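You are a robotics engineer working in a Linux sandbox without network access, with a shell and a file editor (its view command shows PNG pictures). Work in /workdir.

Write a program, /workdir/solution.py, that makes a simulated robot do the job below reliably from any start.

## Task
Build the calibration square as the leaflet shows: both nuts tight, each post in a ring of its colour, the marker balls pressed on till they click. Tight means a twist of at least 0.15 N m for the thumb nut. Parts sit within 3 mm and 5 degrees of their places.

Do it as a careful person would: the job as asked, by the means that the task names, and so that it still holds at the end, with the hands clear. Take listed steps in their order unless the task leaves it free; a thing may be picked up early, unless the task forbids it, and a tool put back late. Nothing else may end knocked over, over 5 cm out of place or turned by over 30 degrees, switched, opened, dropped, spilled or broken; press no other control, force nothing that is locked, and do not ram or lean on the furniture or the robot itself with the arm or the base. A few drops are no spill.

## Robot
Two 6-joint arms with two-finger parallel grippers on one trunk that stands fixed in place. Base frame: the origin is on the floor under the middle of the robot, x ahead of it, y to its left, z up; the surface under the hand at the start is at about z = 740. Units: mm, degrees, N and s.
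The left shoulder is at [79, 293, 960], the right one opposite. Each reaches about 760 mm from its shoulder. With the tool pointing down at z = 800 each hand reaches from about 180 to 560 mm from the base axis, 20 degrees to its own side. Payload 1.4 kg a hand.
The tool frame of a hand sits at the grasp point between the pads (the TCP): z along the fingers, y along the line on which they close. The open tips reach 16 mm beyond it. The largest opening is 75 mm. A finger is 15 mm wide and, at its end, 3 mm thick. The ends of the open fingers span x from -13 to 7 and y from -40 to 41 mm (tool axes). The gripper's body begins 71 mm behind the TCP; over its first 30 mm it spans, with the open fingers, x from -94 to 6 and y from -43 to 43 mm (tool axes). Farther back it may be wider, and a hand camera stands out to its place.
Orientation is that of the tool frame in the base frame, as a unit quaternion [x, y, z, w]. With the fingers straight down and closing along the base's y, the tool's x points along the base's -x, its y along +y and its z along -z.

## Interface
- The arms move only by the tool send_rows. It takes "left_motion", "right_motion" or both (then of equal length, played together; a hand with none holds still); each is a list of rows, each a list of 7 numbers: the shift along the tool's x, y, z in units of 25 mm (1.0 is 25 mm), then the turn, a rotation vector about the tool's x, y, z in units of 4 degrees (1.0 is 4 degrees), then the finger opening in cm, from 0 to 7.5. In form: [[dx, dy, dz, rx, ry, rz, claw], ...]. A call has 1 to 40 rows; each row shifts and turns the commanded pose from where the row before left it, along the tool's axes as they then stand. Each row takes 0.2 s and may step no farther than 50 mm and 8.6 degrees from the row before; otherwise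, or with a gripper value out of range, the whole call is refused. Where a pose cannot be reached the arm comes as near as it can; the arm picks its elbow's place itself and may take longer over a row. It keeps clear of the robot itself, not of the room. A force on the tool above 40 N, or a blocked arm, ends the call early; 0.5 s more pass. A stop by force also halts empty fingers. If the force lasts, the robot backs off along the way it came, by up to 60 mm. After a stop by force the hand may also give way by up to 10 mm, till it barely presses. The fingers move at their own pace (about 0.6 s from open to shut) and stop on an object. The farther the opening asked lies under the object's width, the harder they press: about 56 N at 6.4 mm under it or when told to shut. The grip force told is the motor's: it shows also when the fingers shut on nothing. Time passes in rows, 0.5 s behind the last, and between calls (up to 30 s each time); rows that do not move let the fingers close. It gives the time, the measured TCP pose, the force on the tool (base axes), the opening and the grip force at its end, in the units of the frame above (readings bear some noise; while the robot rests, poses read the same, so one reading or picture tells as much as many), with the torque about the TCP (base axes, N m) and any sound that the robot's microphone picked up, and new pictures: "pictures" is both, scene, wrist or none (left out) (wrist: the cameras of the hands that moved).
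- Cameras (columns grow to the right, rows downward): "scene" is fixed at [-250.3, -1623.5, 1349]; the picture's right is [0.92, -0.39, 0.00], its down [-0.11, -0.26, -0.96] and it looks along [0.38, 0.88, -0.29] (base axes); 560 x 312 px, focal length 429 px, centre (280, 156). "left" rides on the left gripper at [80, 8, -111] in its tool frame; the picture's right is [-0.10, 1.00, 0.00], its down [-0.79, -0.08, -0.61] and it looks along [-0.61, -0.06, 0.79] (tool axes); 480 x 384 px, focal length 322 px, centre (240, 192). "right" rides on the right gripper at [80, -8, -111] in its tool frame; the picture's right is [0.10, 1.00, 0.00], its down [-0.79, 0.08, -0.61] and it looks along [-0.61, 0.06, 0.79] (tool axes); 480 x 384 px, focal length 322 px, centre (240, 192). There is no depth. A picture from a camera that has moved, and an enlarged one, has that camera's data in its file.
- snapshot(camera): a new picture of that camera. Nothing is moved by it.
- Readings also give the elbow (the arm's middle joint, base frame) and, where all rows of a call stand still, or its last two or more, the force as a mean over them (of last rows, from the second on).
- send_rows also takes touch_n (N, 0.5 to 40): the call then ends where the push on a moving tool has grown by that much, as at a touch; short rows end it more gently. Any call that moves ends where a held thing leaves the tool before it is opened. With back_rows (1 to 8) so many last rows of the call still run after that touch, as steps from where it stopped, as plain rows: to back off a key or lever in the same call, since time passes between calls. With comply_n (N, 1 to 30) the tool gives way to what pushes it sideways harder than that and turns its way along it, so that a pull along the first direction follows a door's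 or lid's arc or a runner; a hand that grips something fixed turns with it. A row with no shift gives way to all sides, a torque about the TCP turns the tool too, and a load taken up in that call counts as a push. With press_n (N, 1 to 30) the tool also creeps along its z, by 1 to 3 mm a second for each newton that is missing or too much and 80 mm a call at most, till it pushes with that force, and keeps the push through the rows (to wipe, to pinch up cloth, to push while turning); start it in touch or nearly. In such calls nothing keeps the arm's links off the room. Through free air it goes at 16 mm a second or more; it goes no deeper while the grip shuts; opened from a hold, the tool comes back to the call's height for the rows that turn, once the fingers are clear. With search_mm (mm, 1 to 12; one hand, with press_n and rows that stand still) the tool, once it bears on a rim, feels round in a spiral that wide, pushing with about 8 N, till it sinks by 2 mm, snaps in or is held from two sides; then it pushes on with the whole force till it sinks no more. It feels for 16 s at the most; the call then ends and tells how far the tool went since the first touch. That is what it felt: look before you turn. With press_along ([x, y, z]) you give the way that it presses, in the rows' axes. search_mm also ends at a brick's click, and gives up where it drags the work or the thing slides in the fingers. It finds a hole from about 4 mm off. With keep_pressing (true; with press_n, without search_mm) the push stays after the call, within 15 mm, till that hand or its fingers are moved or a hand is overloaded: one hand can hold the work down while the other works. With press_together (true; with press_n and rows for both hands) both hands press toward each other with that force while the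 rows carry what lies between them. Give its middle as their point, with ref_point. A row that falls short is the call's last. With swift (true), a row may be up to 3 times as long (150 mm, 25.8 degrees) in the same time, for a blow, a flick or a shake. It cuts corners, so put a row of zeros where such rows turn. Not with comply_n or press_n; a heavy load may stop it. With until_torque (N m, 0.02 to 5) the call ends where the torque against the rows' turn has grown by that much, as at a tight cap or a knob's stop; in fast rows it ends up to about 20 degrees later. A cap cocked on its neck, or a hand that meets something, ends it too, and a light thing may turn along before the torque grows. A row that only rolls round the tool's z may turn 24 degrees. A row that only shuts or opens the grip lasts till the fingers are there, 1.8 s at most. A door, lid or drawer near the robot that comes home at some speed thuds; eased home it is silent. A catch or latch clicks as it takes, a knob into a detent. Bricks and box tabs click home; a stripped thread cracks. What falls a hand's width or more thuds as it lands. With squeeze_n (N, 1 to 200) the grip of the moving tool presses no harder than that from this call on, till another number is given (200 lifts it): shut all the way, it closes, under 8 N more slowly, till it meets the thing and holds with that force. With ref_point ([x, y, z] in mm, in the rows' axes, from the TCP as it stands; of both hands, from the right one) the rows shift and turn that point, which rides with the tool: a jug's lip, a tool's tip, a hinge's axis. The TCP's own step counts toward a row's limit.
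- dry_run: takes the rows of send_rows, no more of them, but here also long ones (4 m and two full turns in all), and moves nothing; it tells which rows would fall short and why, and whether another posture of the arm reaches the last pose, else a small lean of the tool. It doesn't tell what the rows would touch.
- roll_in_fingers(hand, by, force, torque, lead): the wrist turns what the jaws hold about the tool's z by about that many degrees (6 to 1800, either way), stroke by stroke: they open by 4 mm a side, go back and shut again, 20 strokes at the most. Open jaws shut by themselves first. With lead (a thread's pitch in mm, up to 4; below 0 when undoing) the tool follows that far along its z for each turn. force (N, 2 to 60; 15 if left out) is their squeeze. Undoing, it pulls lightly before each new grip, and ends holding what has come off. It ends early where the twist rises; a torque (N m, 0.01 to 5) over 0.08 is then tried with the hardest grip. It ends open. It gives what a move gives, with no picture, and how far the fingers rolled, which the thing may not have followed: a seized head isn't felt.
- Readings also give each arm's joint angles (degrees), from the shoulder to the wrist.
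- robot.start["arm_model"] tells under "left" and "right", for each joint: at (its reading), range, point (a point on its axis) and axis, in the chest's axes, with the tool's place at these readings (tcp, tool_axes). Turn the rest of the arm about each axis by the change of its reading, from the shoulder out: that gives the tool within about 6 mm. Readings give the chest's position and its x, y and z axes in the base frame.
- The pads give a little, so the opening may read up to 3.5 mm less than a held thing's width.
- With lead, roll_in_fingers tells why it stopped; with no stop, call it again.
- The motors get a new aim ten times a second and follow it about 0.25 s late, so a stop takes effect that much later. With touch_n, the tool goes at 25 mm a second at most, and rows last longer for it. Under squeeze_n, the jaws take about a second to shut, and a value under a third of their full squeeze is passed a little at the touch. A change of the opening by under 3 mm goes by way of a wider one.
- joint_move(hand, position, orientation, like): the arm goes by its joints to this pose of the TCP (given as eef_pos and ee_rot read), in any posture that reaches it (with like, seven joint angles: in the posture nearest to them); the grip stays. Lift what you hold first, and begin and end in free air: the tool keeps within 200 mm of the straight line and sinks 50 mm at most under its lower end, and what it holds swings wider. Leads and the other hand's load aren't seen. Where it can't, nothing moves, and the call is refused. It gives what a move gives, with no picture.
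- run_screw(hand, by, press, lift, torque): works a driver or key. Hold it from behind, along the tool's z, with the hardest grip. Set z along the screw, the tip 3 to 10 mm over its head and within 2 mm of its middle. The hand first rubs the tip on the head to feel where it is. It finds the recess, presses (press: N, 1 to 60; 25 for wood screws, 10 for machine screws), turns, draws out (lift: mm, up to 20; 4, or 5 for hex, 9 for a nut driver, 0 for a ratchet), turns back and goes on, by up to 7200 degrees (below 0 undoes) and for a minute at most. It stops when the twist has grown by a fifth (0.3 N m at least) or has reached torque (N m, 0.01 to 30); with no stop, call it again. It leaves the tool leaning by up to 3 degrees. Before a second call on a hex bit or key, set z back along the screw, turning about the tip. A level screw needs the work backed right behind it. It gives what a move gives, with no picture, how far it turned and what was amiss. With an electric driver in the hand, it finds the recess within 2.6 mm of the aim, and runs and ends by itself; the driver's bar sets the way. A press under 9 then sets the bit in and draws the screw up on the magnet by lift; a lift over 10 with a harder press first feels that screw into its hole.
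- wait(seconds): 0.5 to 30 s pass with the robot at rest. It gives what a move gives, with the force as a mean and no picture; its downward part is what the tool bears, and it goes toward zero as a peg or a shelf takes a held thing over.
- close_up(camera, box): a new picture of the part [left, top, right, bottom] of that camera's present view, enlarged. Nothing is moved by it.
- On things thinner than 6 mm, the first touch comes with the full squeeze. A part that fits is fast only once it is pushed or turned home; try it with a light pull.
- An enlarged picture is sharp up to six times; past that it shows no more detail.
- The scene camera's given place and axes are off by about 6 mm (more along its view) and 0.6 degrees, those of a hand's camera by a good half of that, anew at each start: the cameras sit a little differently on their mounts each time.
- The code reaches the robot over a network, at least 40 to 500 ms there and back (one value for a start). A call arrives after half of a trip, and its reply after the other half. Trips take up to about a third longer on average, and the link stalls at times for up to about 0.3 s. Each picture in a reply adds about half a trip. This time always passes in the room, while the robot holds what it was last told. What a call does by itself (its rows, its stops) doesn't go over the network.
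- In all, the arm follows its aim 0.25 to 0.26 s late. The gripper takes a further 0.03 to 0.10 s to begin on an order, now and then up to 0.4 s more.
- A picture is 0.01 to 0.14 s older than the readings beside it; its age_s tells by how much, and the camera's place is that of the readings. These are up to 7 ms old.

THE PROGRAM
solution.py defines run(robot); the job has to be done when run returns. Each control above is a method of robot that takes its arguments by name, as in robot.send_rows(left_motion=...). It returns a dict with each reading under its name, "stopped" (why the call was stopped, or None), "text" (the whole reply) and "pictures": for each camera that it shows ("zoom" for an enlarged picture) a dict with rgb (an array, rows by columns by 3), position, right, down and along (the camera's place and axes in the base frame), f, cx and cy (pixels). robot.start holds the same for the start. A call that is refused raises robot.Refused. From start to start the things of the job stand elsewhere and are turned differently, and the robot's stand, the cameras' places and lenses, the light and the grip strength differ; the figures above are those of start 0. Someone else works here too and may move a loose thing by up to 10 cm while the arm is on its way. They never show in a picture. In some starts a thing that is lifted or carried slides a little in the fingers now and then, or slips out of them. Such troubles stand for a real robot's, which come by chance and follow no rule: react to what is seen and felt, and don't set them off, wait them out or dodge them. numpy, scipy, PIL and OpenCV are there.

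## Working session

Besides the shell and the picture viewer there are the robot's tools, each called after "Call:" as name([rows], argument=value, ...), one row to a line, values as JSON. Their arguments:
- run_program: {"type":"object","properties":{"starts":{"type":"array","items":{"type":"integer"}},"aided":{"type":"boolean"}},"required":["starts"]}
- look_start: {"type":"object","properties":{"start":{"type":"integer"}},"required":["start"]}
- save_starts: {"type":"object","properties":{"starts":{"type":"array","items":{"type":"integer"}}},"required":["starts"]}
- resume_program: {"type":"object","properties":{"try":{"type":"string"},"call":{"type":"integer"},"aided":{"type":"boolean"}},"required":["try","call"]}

Start 0 reads:
time_s: 0.0
left_eef_pos: [355.5, 173.5, 958.6]
left_ee_rot: [0.0, 1.0, 0.002, 0.003]
left_ft_force: [-0.5, -0.4, 0.0]
left_moment: [-0.01, 0.0, -0.02]
left_width: 75.1
left_grasp_force: 0.1
left_joint angles: [20.5, 19.8, 0.0, 86.0, 74.0, 90.2, 20.6]
left_elbow: [163.2, 261.6, 1209.5]
right_eef_pos: [279.8, -437.6, 1013.4]
right_ee_rot: [0.002, 1.0, -0.006, 0.0]
right_ft_force: [0.0, -0.7, 0.3]
right_moment: [-0.04, 0.0, -0.01]
right_width: 75.3
right_grasp_force: 0.1
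right_joint angles: [-27.3, 5.6, 0.0, 91.1, 83.0, 90.6, -27.0]
right_elbow: [99.4, -318.0, 1223.4]
chest position: [0.0, -0.0, 959.9]
chest axes: [[1.0, 0.0, 0.0], [0.0, 1.0, 0.0], [0.0, 0.0, 1.0]]
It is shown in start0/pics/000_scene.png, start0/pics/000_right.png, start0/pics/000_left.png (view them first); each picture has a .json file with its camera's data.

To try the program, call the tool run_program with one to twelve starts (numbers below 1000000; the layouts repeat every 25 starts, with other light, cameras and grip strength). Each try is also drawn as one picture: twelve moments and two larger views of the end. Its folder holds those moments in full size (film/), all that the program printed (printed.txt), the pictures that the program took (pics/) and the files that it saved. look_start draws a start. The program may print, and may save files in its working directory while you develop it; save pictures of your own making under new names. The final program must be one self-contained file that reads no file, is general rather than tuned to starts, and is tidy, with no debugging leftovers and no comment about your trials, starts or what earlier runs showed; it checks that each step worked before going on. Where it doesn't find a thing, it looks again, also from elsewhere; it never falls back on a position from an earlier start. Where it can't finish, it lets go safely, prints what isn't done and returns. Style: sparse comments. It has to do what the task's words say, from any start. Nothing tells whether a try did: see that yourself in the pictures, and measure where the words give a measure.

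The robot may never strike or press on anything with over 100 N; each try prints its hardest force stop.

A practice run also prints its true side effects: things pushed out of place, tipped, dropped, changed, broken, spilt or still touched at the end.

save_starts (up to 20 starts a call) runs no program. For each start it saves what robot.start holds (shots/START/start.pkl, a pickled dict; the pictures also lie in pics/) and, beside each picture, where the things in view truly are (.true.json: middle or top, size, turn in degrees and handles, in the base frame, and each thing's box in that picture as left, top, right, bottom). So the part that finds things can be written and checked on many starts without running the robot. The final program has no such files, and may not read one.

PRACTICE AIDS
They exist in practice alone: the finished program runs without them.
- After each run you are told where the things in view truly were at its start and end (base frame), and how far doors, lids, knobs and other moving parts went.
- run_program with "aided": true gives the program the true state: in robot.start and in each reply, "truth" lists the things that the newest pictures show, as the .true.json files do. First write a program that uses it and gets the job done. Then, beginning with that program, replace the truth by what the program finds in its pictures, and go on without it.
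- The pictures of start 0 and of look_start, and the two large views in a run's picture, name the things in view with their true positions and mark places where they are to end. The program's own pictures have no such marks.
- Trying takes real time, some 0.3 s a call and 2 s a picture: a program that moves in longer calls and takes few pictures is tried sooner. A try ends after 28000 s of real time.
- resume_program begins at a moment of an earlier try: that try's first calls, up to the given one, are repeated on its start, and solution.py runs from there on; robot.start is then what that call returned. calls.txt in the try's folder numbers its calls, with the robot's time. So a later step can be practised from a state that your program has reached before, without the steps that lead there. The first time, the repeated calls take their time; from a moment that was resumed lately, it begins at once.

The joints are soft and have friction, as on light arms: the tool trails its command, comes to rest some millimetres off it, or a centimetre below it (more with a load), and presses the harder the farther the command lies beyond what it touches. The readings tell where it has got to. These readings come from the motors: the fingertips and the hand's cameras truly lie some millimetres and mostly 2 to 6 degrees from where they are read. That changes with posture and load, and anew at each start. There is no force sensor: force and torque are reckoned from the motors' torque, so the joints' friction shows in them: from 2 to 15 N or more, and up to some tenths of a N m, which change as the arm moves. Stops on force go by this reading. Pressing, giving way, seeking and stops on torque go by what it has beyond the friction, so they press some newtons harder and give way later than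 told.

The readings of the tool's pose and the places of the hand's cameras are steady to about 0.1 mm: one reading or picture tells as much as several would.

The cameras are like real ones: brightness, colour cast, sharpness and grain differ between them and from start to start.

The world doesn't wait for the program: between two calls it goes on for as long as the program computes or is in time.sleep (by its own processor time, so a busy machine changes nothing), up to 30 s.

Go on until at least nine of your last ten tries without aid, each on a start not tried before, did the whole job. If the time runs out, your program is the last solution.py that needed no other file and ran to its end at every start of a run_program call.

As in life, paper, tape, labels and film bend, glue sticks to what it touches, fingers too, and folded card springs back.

```bash
cd /workdir; ls -laR . | head -60; cat start0/pics/*.json; nproc; free -g; python3 -V
```

```text
.:
total 16
drwxr-xr-x  4 agent agent 4096 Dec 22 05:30 .
drwxr-xr-x 22 root  root  4096 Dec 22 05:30 ..
drwxr-xr-x  2 agent agent 4096 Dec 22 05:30 pics
drwxr-xr-x  3 agent agent 4096 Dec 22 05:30 start0

./pics:
total 8
drwxr-xr-x 2 agent agent 4096 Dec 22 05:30 .
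drwxr-xr-x 4 agent agent 4096 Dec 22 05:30 ..

./start0:
total 12
drwxr-xr-x 3 agent agent 4096 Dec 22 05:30 .
drwxr-xr-x 4 agent agent 4096 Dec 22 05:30 ..
drwxr-xr-x 2 agent agent 4096 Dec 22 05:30 pics

./start0/pics:
total 728
drwxr-xr-x 2 agent agent   4096 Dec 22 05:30 .
drwxr-xr-x 3 agent agent   4096 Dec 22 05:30 ..
-rw-r--r-- 1 agent agent    195 Jan  1  1970 000_left.json
-rw-r--r-- 1 agent agent 225997 Jan  1  1970 000_left.png
-rw-r--r-- 1 agent agent    197 Jan  1  1970 000_right.json
-rw-r--r-- 1 agent agent 225778 Jan  1  1970 000_right.png
-rw-r--r-- 1 agent agent    199 Jan  1  1970 000_scene.json
-rw-r--r-- 1 agent agent 263529 Jan  1  1970 000_scene.png
{"position": [274.2, 181.4, 1068.6], "right": [0.0966, 0.9953, 0.0019], "down": [0.7842, -0.0773, 0.6156], "along": [0.6129, -0.058, -0.788], "f": 322.2, "cx": 240.0, "cy": 192.0, "age_s": 0.018}{"position": [198.9, -445.1, 1124.5], "right": [-0.0933, 0.9956, -0.0141], "down": [0.7868, 0.0824, 0.6117], "along": [0.6102, 0.046, -0.7909], "f": 322.2, "cx": 240.0, "cy": 192.0, "age_s": 0.022}{"position": [-250.3, -1623.5, 1349.0], "right": [0.9193, -0.3936, 0.0], "down": [-0.1125, -0.2627, -0.9583], "along": [0.3772, 0.8809, -0.2858], "f": 428.6, "cx": 280.0, "cy": 156.0, "age_s": 0.027}2
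               total        used        free      shared  buff/cache   available
Mem:               3           0           3           0           0           3
Swap:              0           0           0
Python 3.13.15
```

View /workdir/start0/pics/000_scene.png

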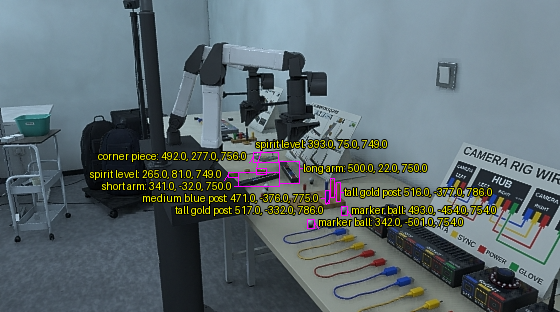

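View /workdir/start0/pics/000_right.png

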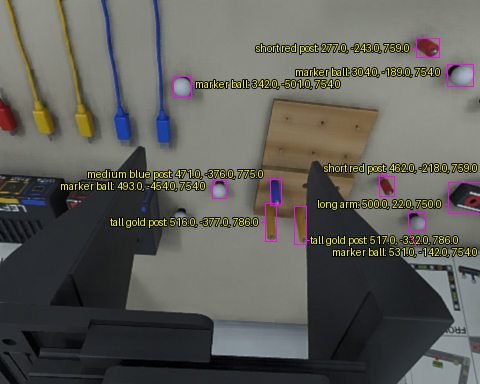

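View /workdir/start0/pics/000_left.png

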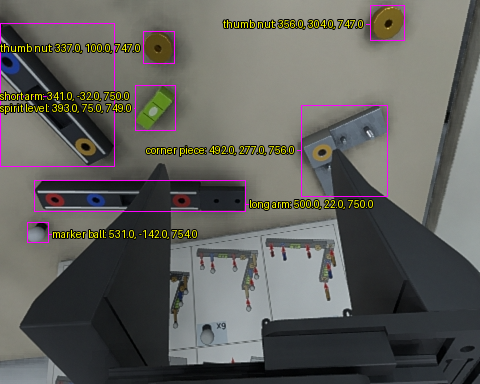

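Call:
save_starts(starts=[0,1,2,3,4,5,6,7,8,9,10,11,12,13,14,15,16,17,18,19])

```text
shots/0: start.pkl, pics/000_scene.true.json, pics/000_right.true.json, pics/000_left.true.json
shots/1: start.pkl, pics/000_scene.true.json, pics/000_right.true.json, pics/000_left.true.json
shots/2: start.pkl, pics/000_scene.true.json, pics/000_right.true.json, pics/000_left.true.json
shots/3: start.pkl, pics/000_scene.true.json, pics/000_right.true.json, pics/000_left.true.json
shots/4: start.pkl, pics/000_scene.true.json, pics/000_right.true.json, pics/000_left.true.json
shots/5: start.pkl, pics/000_scene.true.json, pics/000_right.true.json, pics/000_left.true.json
shots/6: start.pkl, pics/000_scene.true.json, pics/000_right.true.json, pics/000_left.true.json
shots/7: start.pkl, pics/000_scene.true.json, pics/000_right.true.json, pics/000_left.true.json
shots/8: start.pkl, pics/000_scene.true.json, pics/000_right.true.json, pics/000_left.true.json
shots/9: start.pkl, pics/000_scene.true.json, pics/000_right.true.json, pics/000_left.true.json
shots/10: start.pkl, pics/000_scene.true.json, pics/000_right.true.json, pics/000_left.true.json
shots/11: start.pkl, pics/000_scene.true.json, pics/000_right.true.json, pics/000_left.true.json
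shots/12: start.pkl, pics/000_scene.true.json, pics/000_right.true.json, pics/000_left.true.json
shots/13: start.pkl, pics/000_scene.true.json, pics/000_right.true.json, pics/000_left.true.json
shots/14: start.pkl, pics/000_scene.true.json, pics/000_right.true.json, pics/000_left.true.json
shots/15: start.pkl, pics/000_scene.true.json, pics/000_right.true.json, pics/000_left.true.json
shots/16: start.pkl, pics/000_scene.true.json, pics/000_right.true.json, pics/000_left.true.json
shots/17: start.pkl, pics/000_scene.true.json, pics/000_right.true.json, pics/000_left.true.json
shots/18: start.pkl, pics/000_scene.true.json, pics/000_right.true.json, pics/000_left.true.json
shots/19: start.pkl, pics/000_scene.true.json, pics/000_right.true.json, pics/000_left.true.json
```

Call:
look_start(start=1)

```text
time_s: 0.0
left_eef_pos: [271.8, 17.3, 990.6]
left_ee_rot: [0.002, 1.0, -0.003, 0.0]
left_ft_force: [0.2, 0.0, 0.6]
left_moment: [-0.02, 0.02, -0.04]
left_width: 75.0
left_grasp_force: 0.1
left_joint angles: [47.8, 24.6, 0.0, 72.1, 83.0, 89.8, 47.6]
left_elbow: [144.8, 203.7, 1202.3]
right_eef_pos: [200.0, -517.5, 958.5]
right_ee_rot: [0.002, 1.0, -0.007, -0.002]
right_ft_force: [0.2, -0.5, 0.1]
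right_moment: [-0.01, -0.02, 0.02]
right_width: 75.2
right_grasp_force: 0.1
right_joint angles: [-49.4, 2.6, 0.0, 106.9, 70.0, 90.7, -49.2]
right_elbow: [80.1, -326.2, 1223.5]
chest position: [-0.0, 0.0, 960.0]
chest axes: [[1.0, 0.0, 0.0], [0.0, 1.0, 0.0], [0.0, 0.0, 1.0]]
pictures: runs/002_start1/pics/000_scene.png, runs/002_start1/pics/000_right.png, runs/002_start1/pics/000_left.png
```

```bash
cd /workdir; ls -R shots/0 runs; for f in shots/0/pics/*.true.json; do echo $f; cat $f; echo; done; python3 -c "
import pickle
d=pickle.load(open('shots/0/start.pkl','rb'))
for k,v in d.items():
    if k=='pictures':
        for c,p in v.items(): print(c,{a:(b.shape if hasattr(b,'shape') and b.ndim>1 else b) for a,b in p.items()})
    else: print(k,repr(v))
"; pip list 2>/dev/null
```

```text
runs:
002_start1

runs/002_start1:
pics

runs/002_start1/pics:
000_left.json
000_left.png
000_right.json
000_right.png
000_scene.json
000_scene.png

shots/0:
pics
start.pkl

shots/0/pics:
000_left.json
000_left.png
000_left.true.json
000_right.json
000_right.png
000_right.true.json
000_scene.json
000_scene.png
000_scene.true.json
shots/0/pics/000_left.true.json
{"time_s": 0.0, "things": [{"name": "corner piece", "centre": [492.0, 277.0, 756.0], "size": [88.0, 88.0, 32.0], "yaw": 17.0, "tilt": 0, "foot_top_z": [740.0, 772.0], "box": [301, 105, 387, 196]}, {"name": "long arm", "centre": [500.0, 22.0, 750.0], "size": [253.0, 32.0, 20.0], "yaw": -102.0, "tilt": 0, "foot_top_z": [740.0, 760.0], "box": [34, 180, 245, 211]}, {"name": "short arm", "centre": [341.0, -32.0, 750.0], "size": [198.0, 32.0, 20.0], "yaw": 16.0, "tilt": 0, "foot_top_z": [740.0, 760.0], "box": [0, 23, 114, 166]}, {"name": "spirit level", "centre": [265.0, 81.0, 749.0], "size": [44.0, 16.0, 18.0], "yaw": 169.0, "tilt":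 0, "foot_top_z": [740.0, 758.0]}, {"name": "spirit level", "centre": [393.0, 75.0, 749.0], "size": [44.0, 16.0, 18.0], "yaw": 126.0, "tilt": 0, "foot_top_z": [740.0, 758.0], "box": [135, 85, 175, 130]}, {"name": "tall gold post", "centre": [517.0, -332.0, 786.0], "size": [13.0, 13.0, 79.0], "yaw": -92.0, "tilt": 0, "foot_top_z": [747.0, 826.0]}, {"name": "short red post", "centre": [277.0, -243.0, 759.0], "size": [13.0, 13.0, 39.0], "yaw": -102.0, "tilt": 0, "foot_top_z": [740.0, 779.0]}, {"name": "medium blue post", "centre": [471.0, -376.0, 775.0], "size": [13.0, 13.0, 57.0], "yaw": -92.0, "tilt": 0, "foot_top_z": [747.0, 804.0]}, {"name": "short red post", "centre": [462.0, -218.0, 759.0], "size": [13.0, 13.0, 39.0], "yaw": 11.0, "tilt": 0, "foot_top_z": [740.0, 779.0]}, {"name": "tall gold post", "centre": [516.0, -377.0, 786.0], "size": [13.0, 13.0, 79.0], "yaw": -92.0, "tilt": 0, "foot_top_z": [747.0, 826.0]}, {"name": "thumb nut", "centre": [356.0, 304.0, 747.0], "size": [26.0, 26.0, 15.0], "yaw": -133.0, "tilt": 0, "foot_top_z": [740.0, 755.0], "box": [370, 5, 404, 40]}, {"name": "thumb nut", "centre": [337.0, 100.0, 747.0], "size": [26.0, 26.0, 15.0], "yaw": -24.0, "tilt": 0, "foot_top_z": [740.0, 755.0], "box": [143, 31, 174, 63]}, {"name": "marker ball", "centre": [342.0, -501.0, 754.0], "size": [21.0, 21.0, 28.0], "yaw": 94.0, "tilt": 0, "foot_top_z": [740.0, 768.0]}, {"name": "marker ball", "centre": [531.0, -142.0, 754.0], "size": [21.0, 21.0, 28.0], "yaw": 34.0, "tilt": 0, "foot_top_z": [740.0, 768.0], "box": [27, 222, 48, 242]}, {"name": "marker ball", "centre": [304.0, -189.0, 754.0], "size": [21.0, 21.0, 28.0], "yaw": -112.0, "tilt": 0, "foot_top_z": [740.0, 768.0]}, {"name": "marker ball", "centre": [493.0, -454.0, 754.0], "size": [21.0, 21.0, 28.0],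 "yaw": 28.0, "tilt": 0, "foot_top_z": [740.0, 768.0]}]}
shots/0/pics/000_right.true.json
{"time_s": 0.0, "things": [{"name": "corner piece", "centre": [492.0, 277.0, 756.0], "size": [88.0, 88.0, 32.0], "yaw": 17.0, "tilt": 0, "foot_top_z": [740.0, 772.0]}, {"name": "long arm", "centre": [500.0, 22.0, 750.0], "size": [253.0, 32.0, 20.0], "yaw": -102.0, "tilt": 0, "foot_top_z": [740.0, 760.0], "box": [448, 182, 480, 213]}, {"name": "short arm", "centre": [341.0, -32.0, 750.0], "size": [198.0, 32.0, 20.0], "yaw": 16.0, "tilt": 0, "foot_top_z": [740.0, 760.0]}, {"name": "spirit level", "centre": [265.0, 81.0, 749.0], "size": [44.0, 16.0, 18.0], "yaw": 169.0, "tilt": 0, "foot_top_z": [740.0, 758.0]}, {"name": "spirit level", "centre": [393.0, 75.0, 749.0], "size": [44.0, 16.0, 18.0], "yaw": 126.0, "tilt": 0, "foot_top_z": [740.0, 758.0]}, {"name": "tall gold post", "centre": [517.0, -332.0, 786.0], "size": [13.0, 13.0, 79.0], "yaw": -92.0, "tilt": 0, "foot_top_z": [747.0, 826.0], "box": [294, 206, 306, 244]}, {"name": "short red post", "centre": [277.0, -243.0, 759.0], "size": [13.0, 13.0, 39.0], "yaw": -102.0, "tilt": 0, "foot_top_z": [740.0, 779.0], "box": [416, 38, 439, 57]}, {"name": "medium blue post", "centre": [471.0, -376.0, 775.0], "size": [13.0, 13.0, 57.0], "yaw": -92.0, "tilt": 0, "foot_top_z": [747.0, 804.0], "box": [270, 179, 281, 205]}, {"name": "short red post", "centre": [462.0, -218.0, 759.0], "size": [13.0, 13.0, 39.0], "yaw": 11.0, "tilt": 0, "foot_top_z": [740.0, 779.0], "box": [379, 176, 394, 196]}, {"name": "tall gold post", "centre": [516.0, -377.0, 786.0], "size": [13.0, 13.0, 79.0], "yaw": -92.0, "tilt": 0, "foot_top_z": [747.0, 826.0], "box": [265, 203, 276, 241]}, {"name": "thumb nut", "centre": [356.0, 304.0, 747.0], "size": [26.0, 26.0, 15.0], "yaw":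 -133.0, "tilt": 0, "foot_top_z": [740.0, 755.0]}, {"name": "thumb nut", "centre": [337.0, 100.0, 747.0], "size": [26.0, 26.0, 15.0], "yaw": -24.0, "tilt": 0, "foot_top_z": [740.0, 755.0]}, {"name": "marker ball", "centre": [342.0, -501.0, 754.0], "size": [21.0, 21.0, 28.0], "yaw": 94.0, "tilt": 0, "foot_top_z": [740.0, 768.0], "box": [173, 76, 191, 97]}, {"name": "marker ball", "centre": [531.0, -142.0, 754.0], "size": [21.0, 21.0, 28.0], "yaw": 34.0, "tilt": 0, "foot_top_z": [740.0, 768.0], "box": [408, 212, 425, 230]}, {"name": "marker ball", "centre": [304.0, -189.0, 754.0], "size": [21.0, 21.0, 28.0], "yaw": -112.0, "tilt": 0, "foot_top_z": [740.0, 768.0], "box": [447, 64, 473, 86]}, {"name": "marker ball", "centre": [493.0, -454.0, 754.0], "size": [21.0, 21.0, 28.0], "yaw": 28.0, "tilt": 0, "foot_top_z": [740.0, 768.0], "box": [212, 180, 226, 198]}]}
shots/0/pics/000_scene.true.json
{"time_s": 0.0, "things": [{"name": "corner piece", "centre": [492.0, 277.0, 756.0], "size": [88.0, 88.0, 32.0], "yaw": 17.0, "tilt": 0, "foot_top_z": [740.0, 772.0], "box": [253, 152, 278, 162]}, {"name": "long arm", "centre": [500.0, 22.0, 750.0], "size": [253.0, 32.0, 20.0], "yaw": -102.0, "tilt": 0, "foot_top_z": [740.0, 760.0], "box": [279, 161, 299, 183]}, {"name": "short arm", "centre": [341.0, -32.0, 750.0], "size": [198.0, 32.0, 20.0], "yaw": 16.0, "tilt": 0, "foot_top_z": [740.0, 760.0], "box": [238, 172, 279, 186]}, {"name": "spirit level", "centre": [265.0, 81.0, 749.0], "size": [44.0, 16.0, 18.0], "yaw": 169.0, "tilt": 0, "foot_top_z": [740.0, 758.0], "box": [228, 172, 238, 177]}, {"name": "spirit level", "centre": [393.0, 75.0, 749.0], "size": [44.0, 16.0, 18.0], "yaw": 126.0, "tilt": 0, "foot_top_z": [740.0, 758.0], "box": [256, 168, 266, 174]}, {"name": "tall gold post",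 "centre": [517.0, -332.0, 786.0], "size": [13.0, 13.0, 79.0], "yaw": -92.0, "tilt": 0, "foot_top_z": [747.0, 826.0], "box": [330, 178, 334, 197]}, {"name": "short red post", "centre": [277.0, -243.0, 759.0], "size": [13.0, 13.0, 39.0], "yaw": -102.0, "tilt": 0, "foot_top_z": [740.0, 779.0]}, {"name": "medium blue post", "centre": [471.0, -376.0, 775.0], "size": [13.0, 13.0, 57.0], "yaw": -92.0, "tilt": 0, "foot_top_z": [747.0, 804.0], "box": [325, 190, 329, 203]}, {"name": "short red post", "centre": [462.0, -218.0, 759.0], "size": [13.0, 13.0, 39.0], "yaw": 11.0, "tilt": 0, "foot_top_z": [740.0, 779.0]}, {"name": "tall gold post", "centre": [516.0, -377.0, 786.0], "size": [13.0, 13.0, 79.0], "yaw": -92.0, "tilt": 0, "foot_top_z": [747.0, 826.0], "box": [336, 182, 340, 201]}, {"name": "thumb nut", "centre": [356.0, 304.0, 747.0], "size": [26.0, 26.0, 15.0], "yaw": -133.0, "tilt": 0, "foot_top_z": [740.0, 755.0]}, {"name": "thumb nut", "centre": [337.0, 100.0, 747.0], "size": [26.0, 26.0, 15.0], "yaw": -24.0, "tilt": 0, "foot_top_z": [740.0, 755.0]}, {"name": "marker ball", "centre": [342.0, -501.0, 754.0], "size": [21.0, 21.0, 28.0], "yaw": 94.0, "tilt": 0, "foot_top_z": [740.0, 768.0], "box": [307, 219, 314, 228]}, {"name": "marker ball", "centre": [531.0, -142.0, 754.0], "size": [21.0, 21.0, 28.0], "yaw": 34.0, "tilt": 0, "foot_top_z": [740.0, 768.0]}, {"name": "marker ball", "centre": [304.0, -189.0, 754.0], "size": [21.0, 21.0, 28.0], "yaw": -112.0, "tilt": 0, "foot_top_z": [740.0, 768.0]}, {"name": "marker ball", "centre": [493.0, -454.0, 754.0], "size": [21.0, 21.0, 28.0], "yaw": 28.0, "tilt": 0, "foot_top_z": [740.0, 768.0], "box": [341, 206, 347, 215]}]}
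stopped None
text 'time_s: 0.0\nleft_eef_pos: [355.5, 173.5, 958.6]\nleft_ee_rot: [0.0, 1.0, 0.002, 0.003]\nleft_ft_force: [-0.5, -0.4, 0.0]\nleft_moment: [-0.01, 0.0, -0.02]\nleft_width: 75.1\nleft_grasp_force: 0.1\nleft_joint angles: [20.5, 19.8, 0.0, 86.0, 74.0, 90.2, 20.6]\nleft_elbow: [163.2, 261.6, 1209.5]\nright_eef_pos: [279.8, -437.6, 1013.4]\nright_ee_rot: [0.002, 1.0, -0.006, 0.0]\nright_ft_force: [0.0, -0.7, 0.3]\nright_moment: [-0.04, 0.0, -0.01]\nright_width: 75.3\nright_grasp_force: 0.1\nright_joint angles: [-27.3, 5.6, 0.0, 91.1, 83.0, 90.6, -27.0]\nright_elbow: [99.4, -318.0, 1223.4]\nchest position: [0.0, -0.0, 959.9]\nchest axes: [[1.0, 0.0, 0.0], [0.0, 1.0, 0.0], [0.0, 0.0, 1.0]]'
time_s 0.0
left_eef_pos [355.5, 173.5, 958.6]
left_ee_rot [0.0, 1.0, 0.002, 0.003]
left_ft_force [-0.5, -0.4, 0.0]
left_moment [-0.01, 0.0, -0.02]
left_width 75.1
left_grasp_force 0.1
left_joint angles [20.5, 19.8, 0.0, 86.0, 74.0, 90.2, 20.6]
left_elbow [163.2, 261.6, 1209.5]
right_eef_pos [279.8, -437.6, 1013.4]
right_ee_rot [0.002, 1.0, -0.006, 0.0]
right_ft_force [0.0, -0.7, 0.3]
right_moment [-0.04, 0.0, -0.01]
right_width 75.3
right_grasp_force 0.1
right_joint angles [-27.3, 5.6, 0.0, 91.1, 83.0, 90.6, -27.0]
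right_elbow [99.4, -318.0, 1223.4]
chest position [0.0, -0.0, 959.9]
chest axes [[1.0, 0.0, 0.0], [0.0, 1.0, 0.0], [0.0, 0.0, 1.0]]
scene {'position': array([ -250.3, -1623.5,  1349. ]), 'right': array([ 0.9193, -0.3936,  0.    ]), 'down': array([-0.1125, -0.2627, -0.9583]), 'along': array([ 0.3772,  0.8809, -0.2858]), 'f': 428.6, 'cx': 280.0, 'cy': 156.0, 'age_s': 0.027, 'rgb': (312, 560, 3)}
right {'position': array([ 198.9, -445.1, 1124.5]), 'right': array([-0.0933,  0.9956, -0.0141]), 'down': array([0.7868, 0.0824, 0.6117]), 'along': array([ 0.6102,  0.046 , -0.7909]), 'f': 322.2, 'cx': 240.0, 'cy': 192.0, 'age_s': 0.022, 'rgb': (384, 480, 3)}
left {'position': array([ 274.2,  181.4, 1068.6]), 'right': array([0.0966, 0.9953, 0.0019]), 'down': array([ 0.7842, -0.0773,  0.6156]), 'along': array([ 0.6129, -0.058 , -0.788 ]), 'f': 322.2, 'cx': 240.0, 'cy': 192.0, 'age_s': 0.018, 'rgb': (384, 480, 3)}
arm_model {'left': {'at': [20.52, 19.81, 0.0, 86.04, 73.96, 90.23, 20.56], 'range': [[-148.0, 173.0], [-88.0, 118.0], [0.0, 0.0], [2.0, 175.0], [-88.0, 88.0], [2.0, 178.0], [-118.0, 118.0]], 'point': [[60.0, 300.0, -40.9], [78.7, 293.0, 0.0], [78.7, 293.0, 0.0], [162.5, 261.6, 248.4], [398.6, 173.3, 239.2], [435.8, 159.3, 165.3], [399.0, 173.3, 129.9]], 'axis': [[0.0, 0.0, -1.0], [0.3505, 0.9366, 0.0], [0.0, 0.0, 0.0], [0.3505, 0.9366, 0.0], [0.3505, 0.9366, 0.0], [0.9366, -0.3505, 0.0032], [-0.0045, -0.0027, 1.0]], 'slides': [False, False, False, False, False, False, False], 'tcp': [355.6, 173.6, -1.3], 'tool_axes': [[-1.0, -0.0007, -0.0045], [-0.0007, 1.0, 0.0027], [0.0045, 0.0027, -1.0]]}, 'right': {'at': [-27.26, 5.6, 0.0, 91.09, 82.97, 90.64, -27.02], 'range': [[-148.0, 173.0], [-88.0, 118.0], [0.0, 0.0], [2.0, 175.0], [-88.0, 88.0], [2.0, 178.0], [-118.0, 118.0]], 'point':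 [[60.0, -300.0, -40.9], [77.8, -309.1, 0.0], [77.8, -309.1, 0.0], [100.7, -320.9, 262.7], [323.2, -435.6, 293.8], [358.7, -453.9, 220.0], [323.6, -436.3, 184.5]], 'axis': [[0.0, 0.0, 1.0], [0.4581, 0.8889, 0.0], [0.0, 0.0, 0.0], [0.4581, 0.8889, 0.0], [0.4581, 0.8889, 0.0], [-0.8889, 0.4581, -0.0059], [0.0002, -0.0126, -0.9999]], 'slides': [False, False, False, False, False, False, False], 'tcp': [279.6, -437.7, 53.5], 'tool_axes': [[-1.0, 0.0042, -0.0002], [0.0042, 0.9999, -0.0126], [0.0002, -0.0126, -0.9999]]}}
```

View /workdir/runs/002_start1/pics/000_left.png

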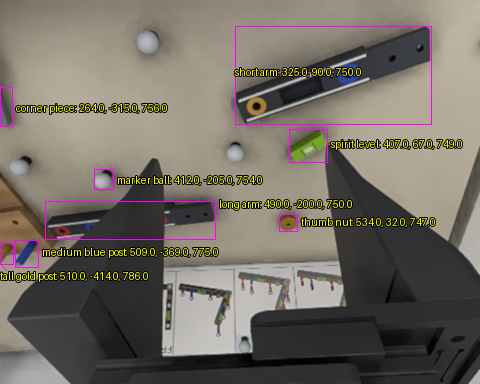

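View /workdir/runs/002_start1/pics/000_right.png

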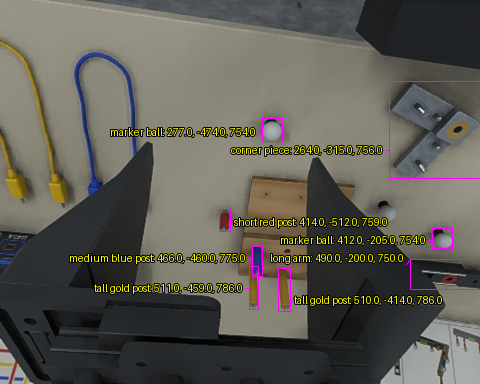

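```bash
cd /workdir; python3 -c "
import json,pickle
for s in range(20):
    d=pickle.load(open(f'shots/{s}/start.pkl','rb'))
    t=json.load(open(f'shots/{s}/pics/000_left.true.json'))['things']
    print('START',s,d['left_eef_pos'],d['right_eef_pos'],d['chest position'],len(t), d['pictures']['scene']['position'], d['pictures']['left']['f'],d['pictures']['right']['f'])
    print('   ',' | '.join('%s %d,%d,%d y%d%s'%(x['name'].replace('marker ','').replace(' post','').replace('spirit ',''),*x['centre'],x['yaw'],'' if x['tilt']==0 else ' T%d'%x['tilt']) for x in t))
"; python3 -c "
import numpy,scipy,cv2,PIL;print(numpy.__version__,scipy.__version__,cv2.__version__,PIL.__version__)
import importlib
for m in ['matplotlib','torch','sklearn','mujoco','numba','skimage']:
    try: importlib.import_module(m); print(m,'ok')
    except Exception as e: print(m,'no')
"; which gcc g++ cc
```

```text
START 0 [355.5, 173.5, 958.6] [279.8, -437.6, 1013.4] [0.0, -0.0, 959.9] 16 [ -250.3 -1623.5  1349. ] 322.2 322.2
    corner piece 492,277,756 y17 | long arm 500,22,750 y-102 | short arm 341,-32,750 y16 | level 265,81,749 y169 | level 393,75,749 y126 | tall gold 517,-332,786 y-92 | short red 277,-243,759 y-102 | medium blue 471,-376,775 y-92 | short red 462,-218,759 y11 | tall gold 516,-377,786 y-92 | thumb nut 356,304,747 y-133 | thumb nut 337,100,747 y-24 | ball 342,-501,754 y94 | ball 531,-142,754 y34 | ball 304,-189,754 y-112 | ball 493,-454,754 y28
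START 1 [271.8, 17.3, 990.6] [200.0, -517.5, 958.5] [-0.0, 0.0, 960.0] 16 [ -21.7  713.5 1149.5] 322.2 322.2
    corner piece 264,-315,756 y-108 | long arm 490,-200,750 y-90 | short arm 325,90,750 y-79 | level 407,67,749 y-63 | level 546,158,749 y-19 | tall gold 510,-414,786 y-88 | short red 573,-341,759 y-95 | medium blue 466,-460,775 y-88 | short red 414,-512,759 y-146 | medium blue 509,-369,775 y-88 | tall gold 511,-459,786 y-88 | thumb nut 534,32,747 y139 | thumb nut 312,261,747 y-159 | ball 544,-192,754 y179 | ball 277,-474,754 y100 | ball 412,-205,754 y-35
START 2 [306.1, 130.4, 989.7] [259.8, -463.5, 957.3] [0.1, -0.1, 960.1] 16 [  380.7 -1023.8  1052.8] 322.2 322.2
    corner piece 384,-66,756 y-171 | long arm 565,-157,750 y-77 | short arm 420,51,750 y-160 | level 556,84,749 y-72 | level 457,276,749 y94 | tall gold 612,-400,786 y-88 | short red 609,-534,759 y78 | medium blue 569,-446,775 y-88 | short red 473,-166,759 y-55 | medium blue 611,-355,775 y-88 | tall gold 614,-445,786 y-88 | thumb nut 647,228,747 y-35 | thumb nut 645,132,747 y-46 | ball 359,-208,754 y52 | ball 542,-509,754 y-160 | ball 482,-296,754 y106
START 3 [358.3, 169.7, 959.4] [259.2, -470.3, 956.7] [-0.0, -0.1, 960.1] 16 [  34.8  826.  1103.8] 322.2 322.2
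    corner piece 308,61,756 y-170 | long arm 436,38,750 y-108 | short arm 339,224,750 y4 | level 329,278,749 y-14 | level 356,363,749 y-163 | tall gold 526,-263,786 y-89 | short red 222,-136,759 y-112 | medium blue 482,-309,775 y-89 | short red 635,-344,759 y61 | medium blue 525,-218,775 y-89 | tall gold 527,-308,786 y-89 | thumb nut 220,346,747 y-167 | thumb nut 533,159,747 y14 | ball 545,-104,754 y-56 | ball 600,-253,754 y138 | ball 496,-143,754 y41
START 4 [311.7, 115.5, 959.1] [308.0, -125.8, 1000.4] [-0.1, 0.1, 960.1] 16 [ 183.1  878.4 1134.1] 322.2 322.2
    corner piece 377,9,756 y109 | long arm 560,-12,750 y-109 | short arm 364,200,750 y-172 | level 309,116,749 y-121 | level 532,162,749 y-111 | tall gold 592,-288,786 y-88 | medium blue 549,-335,775 y-88 | short red 454,-350,767 y-144 | medium blue 590,-243,775 y-88 | tall gold 594,-333,786 y-88 | thumb nut 607,295,747 y137 | thumb nut 297,310,747 y-82 | ball 523,-403,754 y61 | ball 349,-189,754 y20 | ball 431,-215,751 y166 T107 | ball 415,-91,754 y-81
START 5 [273.8, -4.8, 960.5] [288.7, -311.4, 958.1] [0.0, -0.2, 960.1] 16 [  -40.5 -1376.4  1207.5] 322.2 322.2
    corner piece 314,-174,756 y-93 | long arm 561,-32,750 y89 | short arm 582,191,750 y-176 | level 383,25,749 y34 | level 497,109,749 y77 | tall gold 550,-413,786 y-77 | short red 566,-543,759 y169 | medium blue 516,-467,775 y-77 | short red 340,-550,759 y-157 | medium blue 539,-370,775 y-77 | tall gold 560,-457,786 y-77 | thumb nut 407,146,747 y-41 | thumb nut 354,-31,747 y120 | ball 705,-360,754 y-13 | ball 456,-472,762 y180 | ball 452,-131,754 y120
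START 6 [273.3, 16.9, 959.8] [219.6, -608.8, 959.9] [0.2, 0.0, 959.9] 16 [ -383.4 -1102.5  1255.1] 322.2 322.2
    corner piece 432,-89,756 y-10 | long arm 509,-228,750 y159 | short arm 306,145,750 y-104 | level 406,14,749 y-131 | level 316,-98,749 y92 | tall gold 557,-445,786 y-83 | short red 469,9,759 y-52 | medium blue 518,-495,775 y-83 | short red 619,-389,759 y1 | medium blue 552,-400,775 y-83 | tall gold 563,-490,786 y-83 | thumb nut 537,21,747 y8 | thumb nut 518,126,747 y-148 | ball 313,-288,754 y56 | ball 321,-225,754 y87 | ball 663,-476,754 y63
START 7 [298.8, 151.2, 994.2] [270.5, -453.3, 957.6] [-0.1, 0.1, 960.1] 16 [ 200.7  793.8 1126.7] 322.2 322.2
    corner piece 442,-69,756 y171 | long arm 507,56,750 y170 | short arm 560,220,750 y74 | level 344,10,749 y132 | level 458,276,749 y76 | tall gold 518,-286,786 y-85 | short red 396,-150,759 y99 | medium blue 477,-334,775 y-85 | short red 376,-349,767 y172 | medium blue 514,-241,775 y-85 | tall gold 522,-330,786 y-85 | thumb nut 541,-98,747 y2 | thumb nut 457,345,747 y-136 | ball 281,-61,754 y75 | ball 493,-407,754 y179 | ball 416,-466,754 y25
START 8 [314.8, 233.8, 958.7] [298.7, -405.9, 955.0] [-0.1, 0.0, 960.1] 16 [  75.7 1109.1 1378. ] 322.2 322.2
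    corner piece 563,105,756 y-135 | long arm 540,-100,750 y-90 | short arm 306,189,750 y-100 | level 402,-37,749 y125 | level 396,340,749 y149 | tall gold 591,-340,786 y-92 | short red 419,-231,759 y147 | medium blue 545,-384,775 y-92 | short red 444,104,759 y90 | medium blue 593,-295,775 y-92 | tall gold 590,-385,786 y-92 | thumb nut 471,-188,747 y25 | thumb nut 374,116,747 y-17 | ball 276,-334,754 y-27 | ball 352,-242,754 y164 | ball 400,-173,754 y-83
START 9 [304.5, 129.7, 958.8] [263.0, -458.6, 996.5] [0.1, 0.1, 960.1] 16 [ -99.4 1076.5 1342.9] 322.2 322.2
2.3.5 1.16.1 4.12.0 12.3.0
matplotlib no
torch no
sklearn no
mujoco ok
numba no
skimage noTraceback (most recent call last):
  File "<string>", line 7, in <module>
    print('   ',' | '.join('%s %d,%d,%d y%d%s'%(x['name'].replace('marker ','').replace(' post','').replace('spirit ',''),*x['centre'],x['yaw'],'' if x['tilt']==0 else ' T%d'%x['tilt']) for x in t))
                ~~~~~~~~~~^^^^^^^^^^^^^^^^^^^^^^^^^^^^^^^^^^^^^^^^^^^^^^^^^^^^^^^^^^^^^^^^^^^^^^^^^^^^^^^^^^^^^^^^^^^^^^^^^^^^^^^^^^^^^^^^^^^^^^^^^^^^^^^^^^^^^^^^^^^^^^^^^^^^^^^^^^^^^^^^^^^^^^^^^^^
  File "<string>", line 7, in <genexpr>
    print('   ',' | '.join('%s %d,%d,%d y%d%s'%(x['name'].replace('marker ','').replace(' post','').replace('spirit ',''),*x['centre'],x['yaw'],'' if x['tilt']==0 else ' T%d'%x['tilt']) for x in t))
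                                                                                                                                       ~^^^^^^^
KeyError: 'yaw'
which: no gcc in (/usr/local/sbin:/usr/local/bin:/usr/sbin:/usr/bin:/sbin:/bin)
which: no g++ in (/usr/local/sbin:/usr/local/bin:/usr/sbin:/usr/bin:/sbin:/bin)
which: no cc in (/usr/local/sbin:/usr/local/bin:/usr/sbin:/usr/bin:/sbin:/bin)
```

```bash
cd /workdir; python3 -c "
import json,pickle
for s in range(9,20):
    d=pickle.load(open(f'shots/{s}/start.pkl','rb'))
    t=json.load(open(f'shots/{s}/pics/000_left.true.json'))['things']
    print('START',s,d['left_eef_pos'],d['right_eef_pos'],d['chest position'],len(t), d['pictures']['scene']['position'], d['pictures']['left']['f'],d['pictures']['right']['f'])
    print('   ',' | '.join('%s %d,%d,%d y%s%s'%(x['name'].replace('marker ','').replace(' post','').replace('spirit ',''),*x['centre'],x.get('yaw'),'' if x.get('tilt')==0 else ' T%s'%x.get('tilt')) for x in t))
    for x in t:
        if 'yaw' not in x: print(x)
"; python3 - <<'E'
import cv2,numpy as np
rows=[]
for s in range(0,8):
    rows.append(np.hstack([cv2.imread(f'/workdir/shots/{s}/pics/000_{c}.png') for c in ('right','left')]))
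im=np.vstack([np.hstack(rows[i:i+2]) for i in range(0,8,2)])
cv2.imwrite('/workdir/pics/m0.png',im)
E
```

```text
START 9 [304.5, 129.7, 958.8] [263.0, -458.6, 996.5] [0.1, 0.1, 960.1] 16 [ -99.4 1076.5 1342.9] 322.2 322.2
    corner piece 294,64,756 y99.0 | long arm 467,-74,750 y24.0 | short arm 231,252,750 y-88.0 | level 289,390,749 y-103.0 | level 386,221,749 y130.0 | short red 594,-242,759 y168.0 | short red 625,-307,759 y-108.0 | medium blue 507,-215,775 y-90.0 | thumb nut 304,223,747 y-159.0 | thumb nut 480,157,747 y-175.0 | ball 279,-116,754 y154.0 | ball 557,-177,754 y178.0 | ball 405,-220,762 y172.0 | ball 311,-265,754 y-52.0 | ball 594,-358,754 y45.0 | blue data lead 298,-455,743 yNone TNone
{'name': 'blue data lead', 'centre': [298.0, -455.0, 743.0], 'corners': [[379.0, -429.0, 747.0], [236.0, -434.0, 742.0], [232.0, -472.0, 742.0], [379.0, -481.0, 747.0]], 'top_z': 747.0}
START 10 [321.8, 84.2, 959.4] [349.4, -182.5, 958.6] [0.0, -0.1, 960.1] 16 [  27.5  777.  1249.1] 322.2 322.2
    corner piece 347,-106,756 y2.0 | long arm 514,24,750 y-87.0 | short arm 430,272,750 y178.0 | level 435,120,749 y122.0 | level 301,344,749 y2.0 | tall gold 550,-262,786 y-98.0 | short red 230,-101,759 y90.0 | medium blue 499,-300,775 y-98.0 | short red 672,-195,759 y-139.0 | medium blue 557,-217,775 y-98.0 | thumb nut 304,78,747 y-27.0 | thumb nut 401,181,747 y2.0 | ball 428,-126,754 y72.0 | ball 452,-209,762 y-97.0 | ball 311,-307,754 y-168.0 | ball 544,-398,754 y77.0
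START 11 [314.8, 239.9, 990.2] [289.5, -422.4, 1002.5] [-0.1, -0.1, 960.1] 16 [ 312.7  827.  1051.8] 322.2 322.2
    corner piece 494,272,756 y24.0 | long arm 495,-133,750 y-3.0 | short arm 499,6,750 y83.0 | level 300,-8,749 y79.0 | level 632,291,749 y-118.0 | tall gold 489,-382,786 y-99.0 | short red 269,-176,759 y91.0 | medium blue 437,-420,775 y-99.0 | short red 644,97,759 y84.0 | medium blue 496,-338,775 y-99.0 | tall gold 481,-427,786 y-99.0 | thumb nut 400,0,747 y-142.0 | thumb nut 417,56,747 y158.0 | ball 556,-235,754 y70.0 | ball 700,-365,754 y2.0 | ball 340,-185,754 y71.0
START 12 [301.2, 142.3, 1019.3] [277.0, -440.4, 956.5] [0.1, -0.2, 960.1] 16 [ 186.2  856.3 1086.8] 322.2 322.2
    corner piece 268,-61,756 y156.0 | long arm 545,129,750 y-70.0 | short arm 438,84,750 y84.0 | level 317,118,749 y-36.0 | level 592,325,749 y-20.0 | tall gold 575,-307,786 y-98.0 | short red 429,-158,759 y-5.0 | medium blue 524,-345,775 y-98.0 | short red 538,-93,759 y151.0 | medium blue 581,-262,775 y-98.0 | tall gold 568,-351,786 y-98.0 | thumb nut 376,312,747 y-65.0 | thumb nut 434,257,747 y-107.0 | ball 366,-327,754 y136.0 | ball 308,44,754 y-99.0 | ball 564,-34,754 y16.0
START 13 [305.2, 127.7, 958.6] [252.9, -480.7, 956.7] [0.1, 0.0, 960.2] 16 [ -13.7  768.5 1229.7] 322.2 322.2
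    corner piece 277,-136,756 y-128.0 | long arm 540,-71,750 y-75.0 | short arm 475,217,750 y-146.0 | level 455,-25,749 y-66.0 | level 416,360,749 y161.0 | tall gold 534,-316,786 y-88.0 | short red 434,-164,759 y176.0 | medium blue 491,-362,775 y-88.0 | short red 419,-373,767 y31.0 | tall gold 536,-361,786 y-88.0 | thumb nut 494,337,747 y54.0 | thumb nut 235,100,747 y119.0 | ball 607,-297,754 y-159.0 | ball 399,30,754 y-101.0 | ball 456,-329,762 y-74.0 | ball 355,14,754 y123.0
START 14 [318.1, 106.0, 958.6] [256.9, -475.6, 957.3] [0.1, 0.1, 959.9] 16 [ 187.1  954.7 1096.5] 322.2 322.2
    corner piece 334,157,756 y23.0 | long arm 357,-21,750 y-6.0 | short arm 288,433,750 y143.0 | level 508,111,749 y71.0 | level 248,144,749 y88.0 | tall gold 563,-208,786 y-95.0 | short red 259,-117,759 y119.0 | medium blue 515,-249,775 y-95.0 | short red 522,-367,759 y-96.0 | medium blue 567,-163,775 y-95.0 | tall gold 560,-253,786 y-95.0 | thumb nut 566,196,747 y-52.0 | thumb nut 430,148,747 y-31.0 | ball 619,-329,754 y-58.0 | ball 225,-158,754 y151.0 | ball 425,-307,754 y104.0
START 15 [272.3, -1.3, 988.7] [324.0, -289.2, 1005.7] [-0.1, 0.1, 960.2] 16 [  49.4 -845.7 1263.4] 322.2 322.2
    corner piece 234,-170,756 y153.0 | long arm 474,-153,750 y-86.0 | short arm 452,118,750 y-15.0 | level 328,30,749 y163.0 | level 368,304,749 y-40.0 | tall gold 553,-401,786 y-104.0 | short red 351,-106,759 y-49.0 | medium blue 498,-434,775 y-104.0 | short red 621,-329,759 y48.0 | medium blue 564,-358,775 y-104.0 | tall gold 542,-445,786 y-104.0 | thumb nut 367,-28,747 y-173.0 | thumb nut 298,-74,747 y-47.0 | ball 546,-262,754 y44.0 | ball 283,-282,754 y99.0 | ball 275,-431,754 y174.0
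START 16 [271.4, 26.0, 982.3] [331.5, -213.2, 958.6] [-0.0, -0.0, 960.0] 16 [ -187.  -1154.9  1360.3] 322.2 322.2
    corner piece 357,-109,756 y-157.0 | long arm 557,-146,750 y84.0 | short arm 463,74,750 y1.0 | level 357,-16,749 y-16.0 | level 491,159,749 y48.0 | tall gold 462,-500,786 y-94.0 | short red 321,-204,759 y-36.0 | medium blue 414,-542,775 y-94.0 | short red 386,-230,759 y-21.0 | medium blue 465,-455,775 y-94.0 | tall gold 459,-545,786 y-94.0 | thumb nut 448,-98,747 y76.0 | thumb nut 618,-66,747 y-10.0 | ball 529,-489,754 y-5.0 | ball 521,-391,754 y-31.0 | ball 452,-233,754 y-57.0
START 17 [302.3, 139.7, 985.5] [275.0, -447.4, 956.9] [-0.1, -0.0, 959.9] 16 [ -61.5 1172.5 1198.3] 322.2 322.2
    corner piece 531,185,756 y152.0 | long arm 696,16,750 y-96.0 | short arm 673,352,750 y-87.0 | level 453,352,749 y-53.0 | level 420,206,749 y36.0 | tall gold 537,-167,786 y-62.0 | short red 392,-366,759 y136.0 | medium blue 519,-228,775 y-62.0 | short red 708,-371,759 y39.0 | medium blue 516,-128,775 y-62.0 | tall gold 559,-207,786 y-62.0 | thumb nut 467,435,747 y-118.0 | thumb nut 595,93,747 y-98.0 | ball 511,94,754 y83.0 | ball 656,-168,754 y126.0 | ball 431,8,754 y-38.0
START 18 [285.6, 428.2, 955.4] [349.6, -233.3, 1004.5] [-0.1, -0.2, 960.2] 16 [ 262.  -842.9 1121.1] 322.2 322.2
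    corner piece 382,-122,756 y87.0 | long arm 622,36,750 y-74.0 | short arm 496,254,750 y-178.0 | level 500,352,749 y-166.0 | level 346,182,749 y19.0 | tall gold 652,-319,786 y-95.0 | short red 339,-306,759 y16.0 | medium blue 604,-360,775 y-95.0 | short red 596,-191,759 y-26.0 | medium blue 656,-274,775 y-95.0 | tall gold 648,-364,786 y-95.0 | thumb nut 393,53,747 y165.0 | thumb nut 393,105,747 y9.0 | ball 367,-49,754 y-174.0 | ball 502,-87,754 y-68.0 | ball 410,-245,754 y-66.0
START 19 [266.9, 53.1, 987.9] [219.9, -507.9, 977.1] [0.1, -0.1, 960.2] 16 [ 153.1  613.2 1287.6] 322.2 322.2
    corner piece 409,-56,756 y62.0 | long arm 623,-191,750 y98.0 | short arm 455,204,750 y18.0 | level 552,-25,749 y149.0 | level 537,58,749 y-121.0 | tall gold 630,-402,786 y-88.0 | short red 442,-290,759 y34.0 | medium blue 586,-449,775 y-88.0 | short red 484,-199,759 y132.0 | medium blue 629,-357,775 y-88.0 | tall gold 631,-447,786 y-88.0 | thumb nut 529,-113,747 y-85.0 | thumb nut 540,121,747 y69.0 | ball 477,-153,754 y86.0 | ball 543,-527,754 y139.0 | ball 538,-576,754 y-125.0
```

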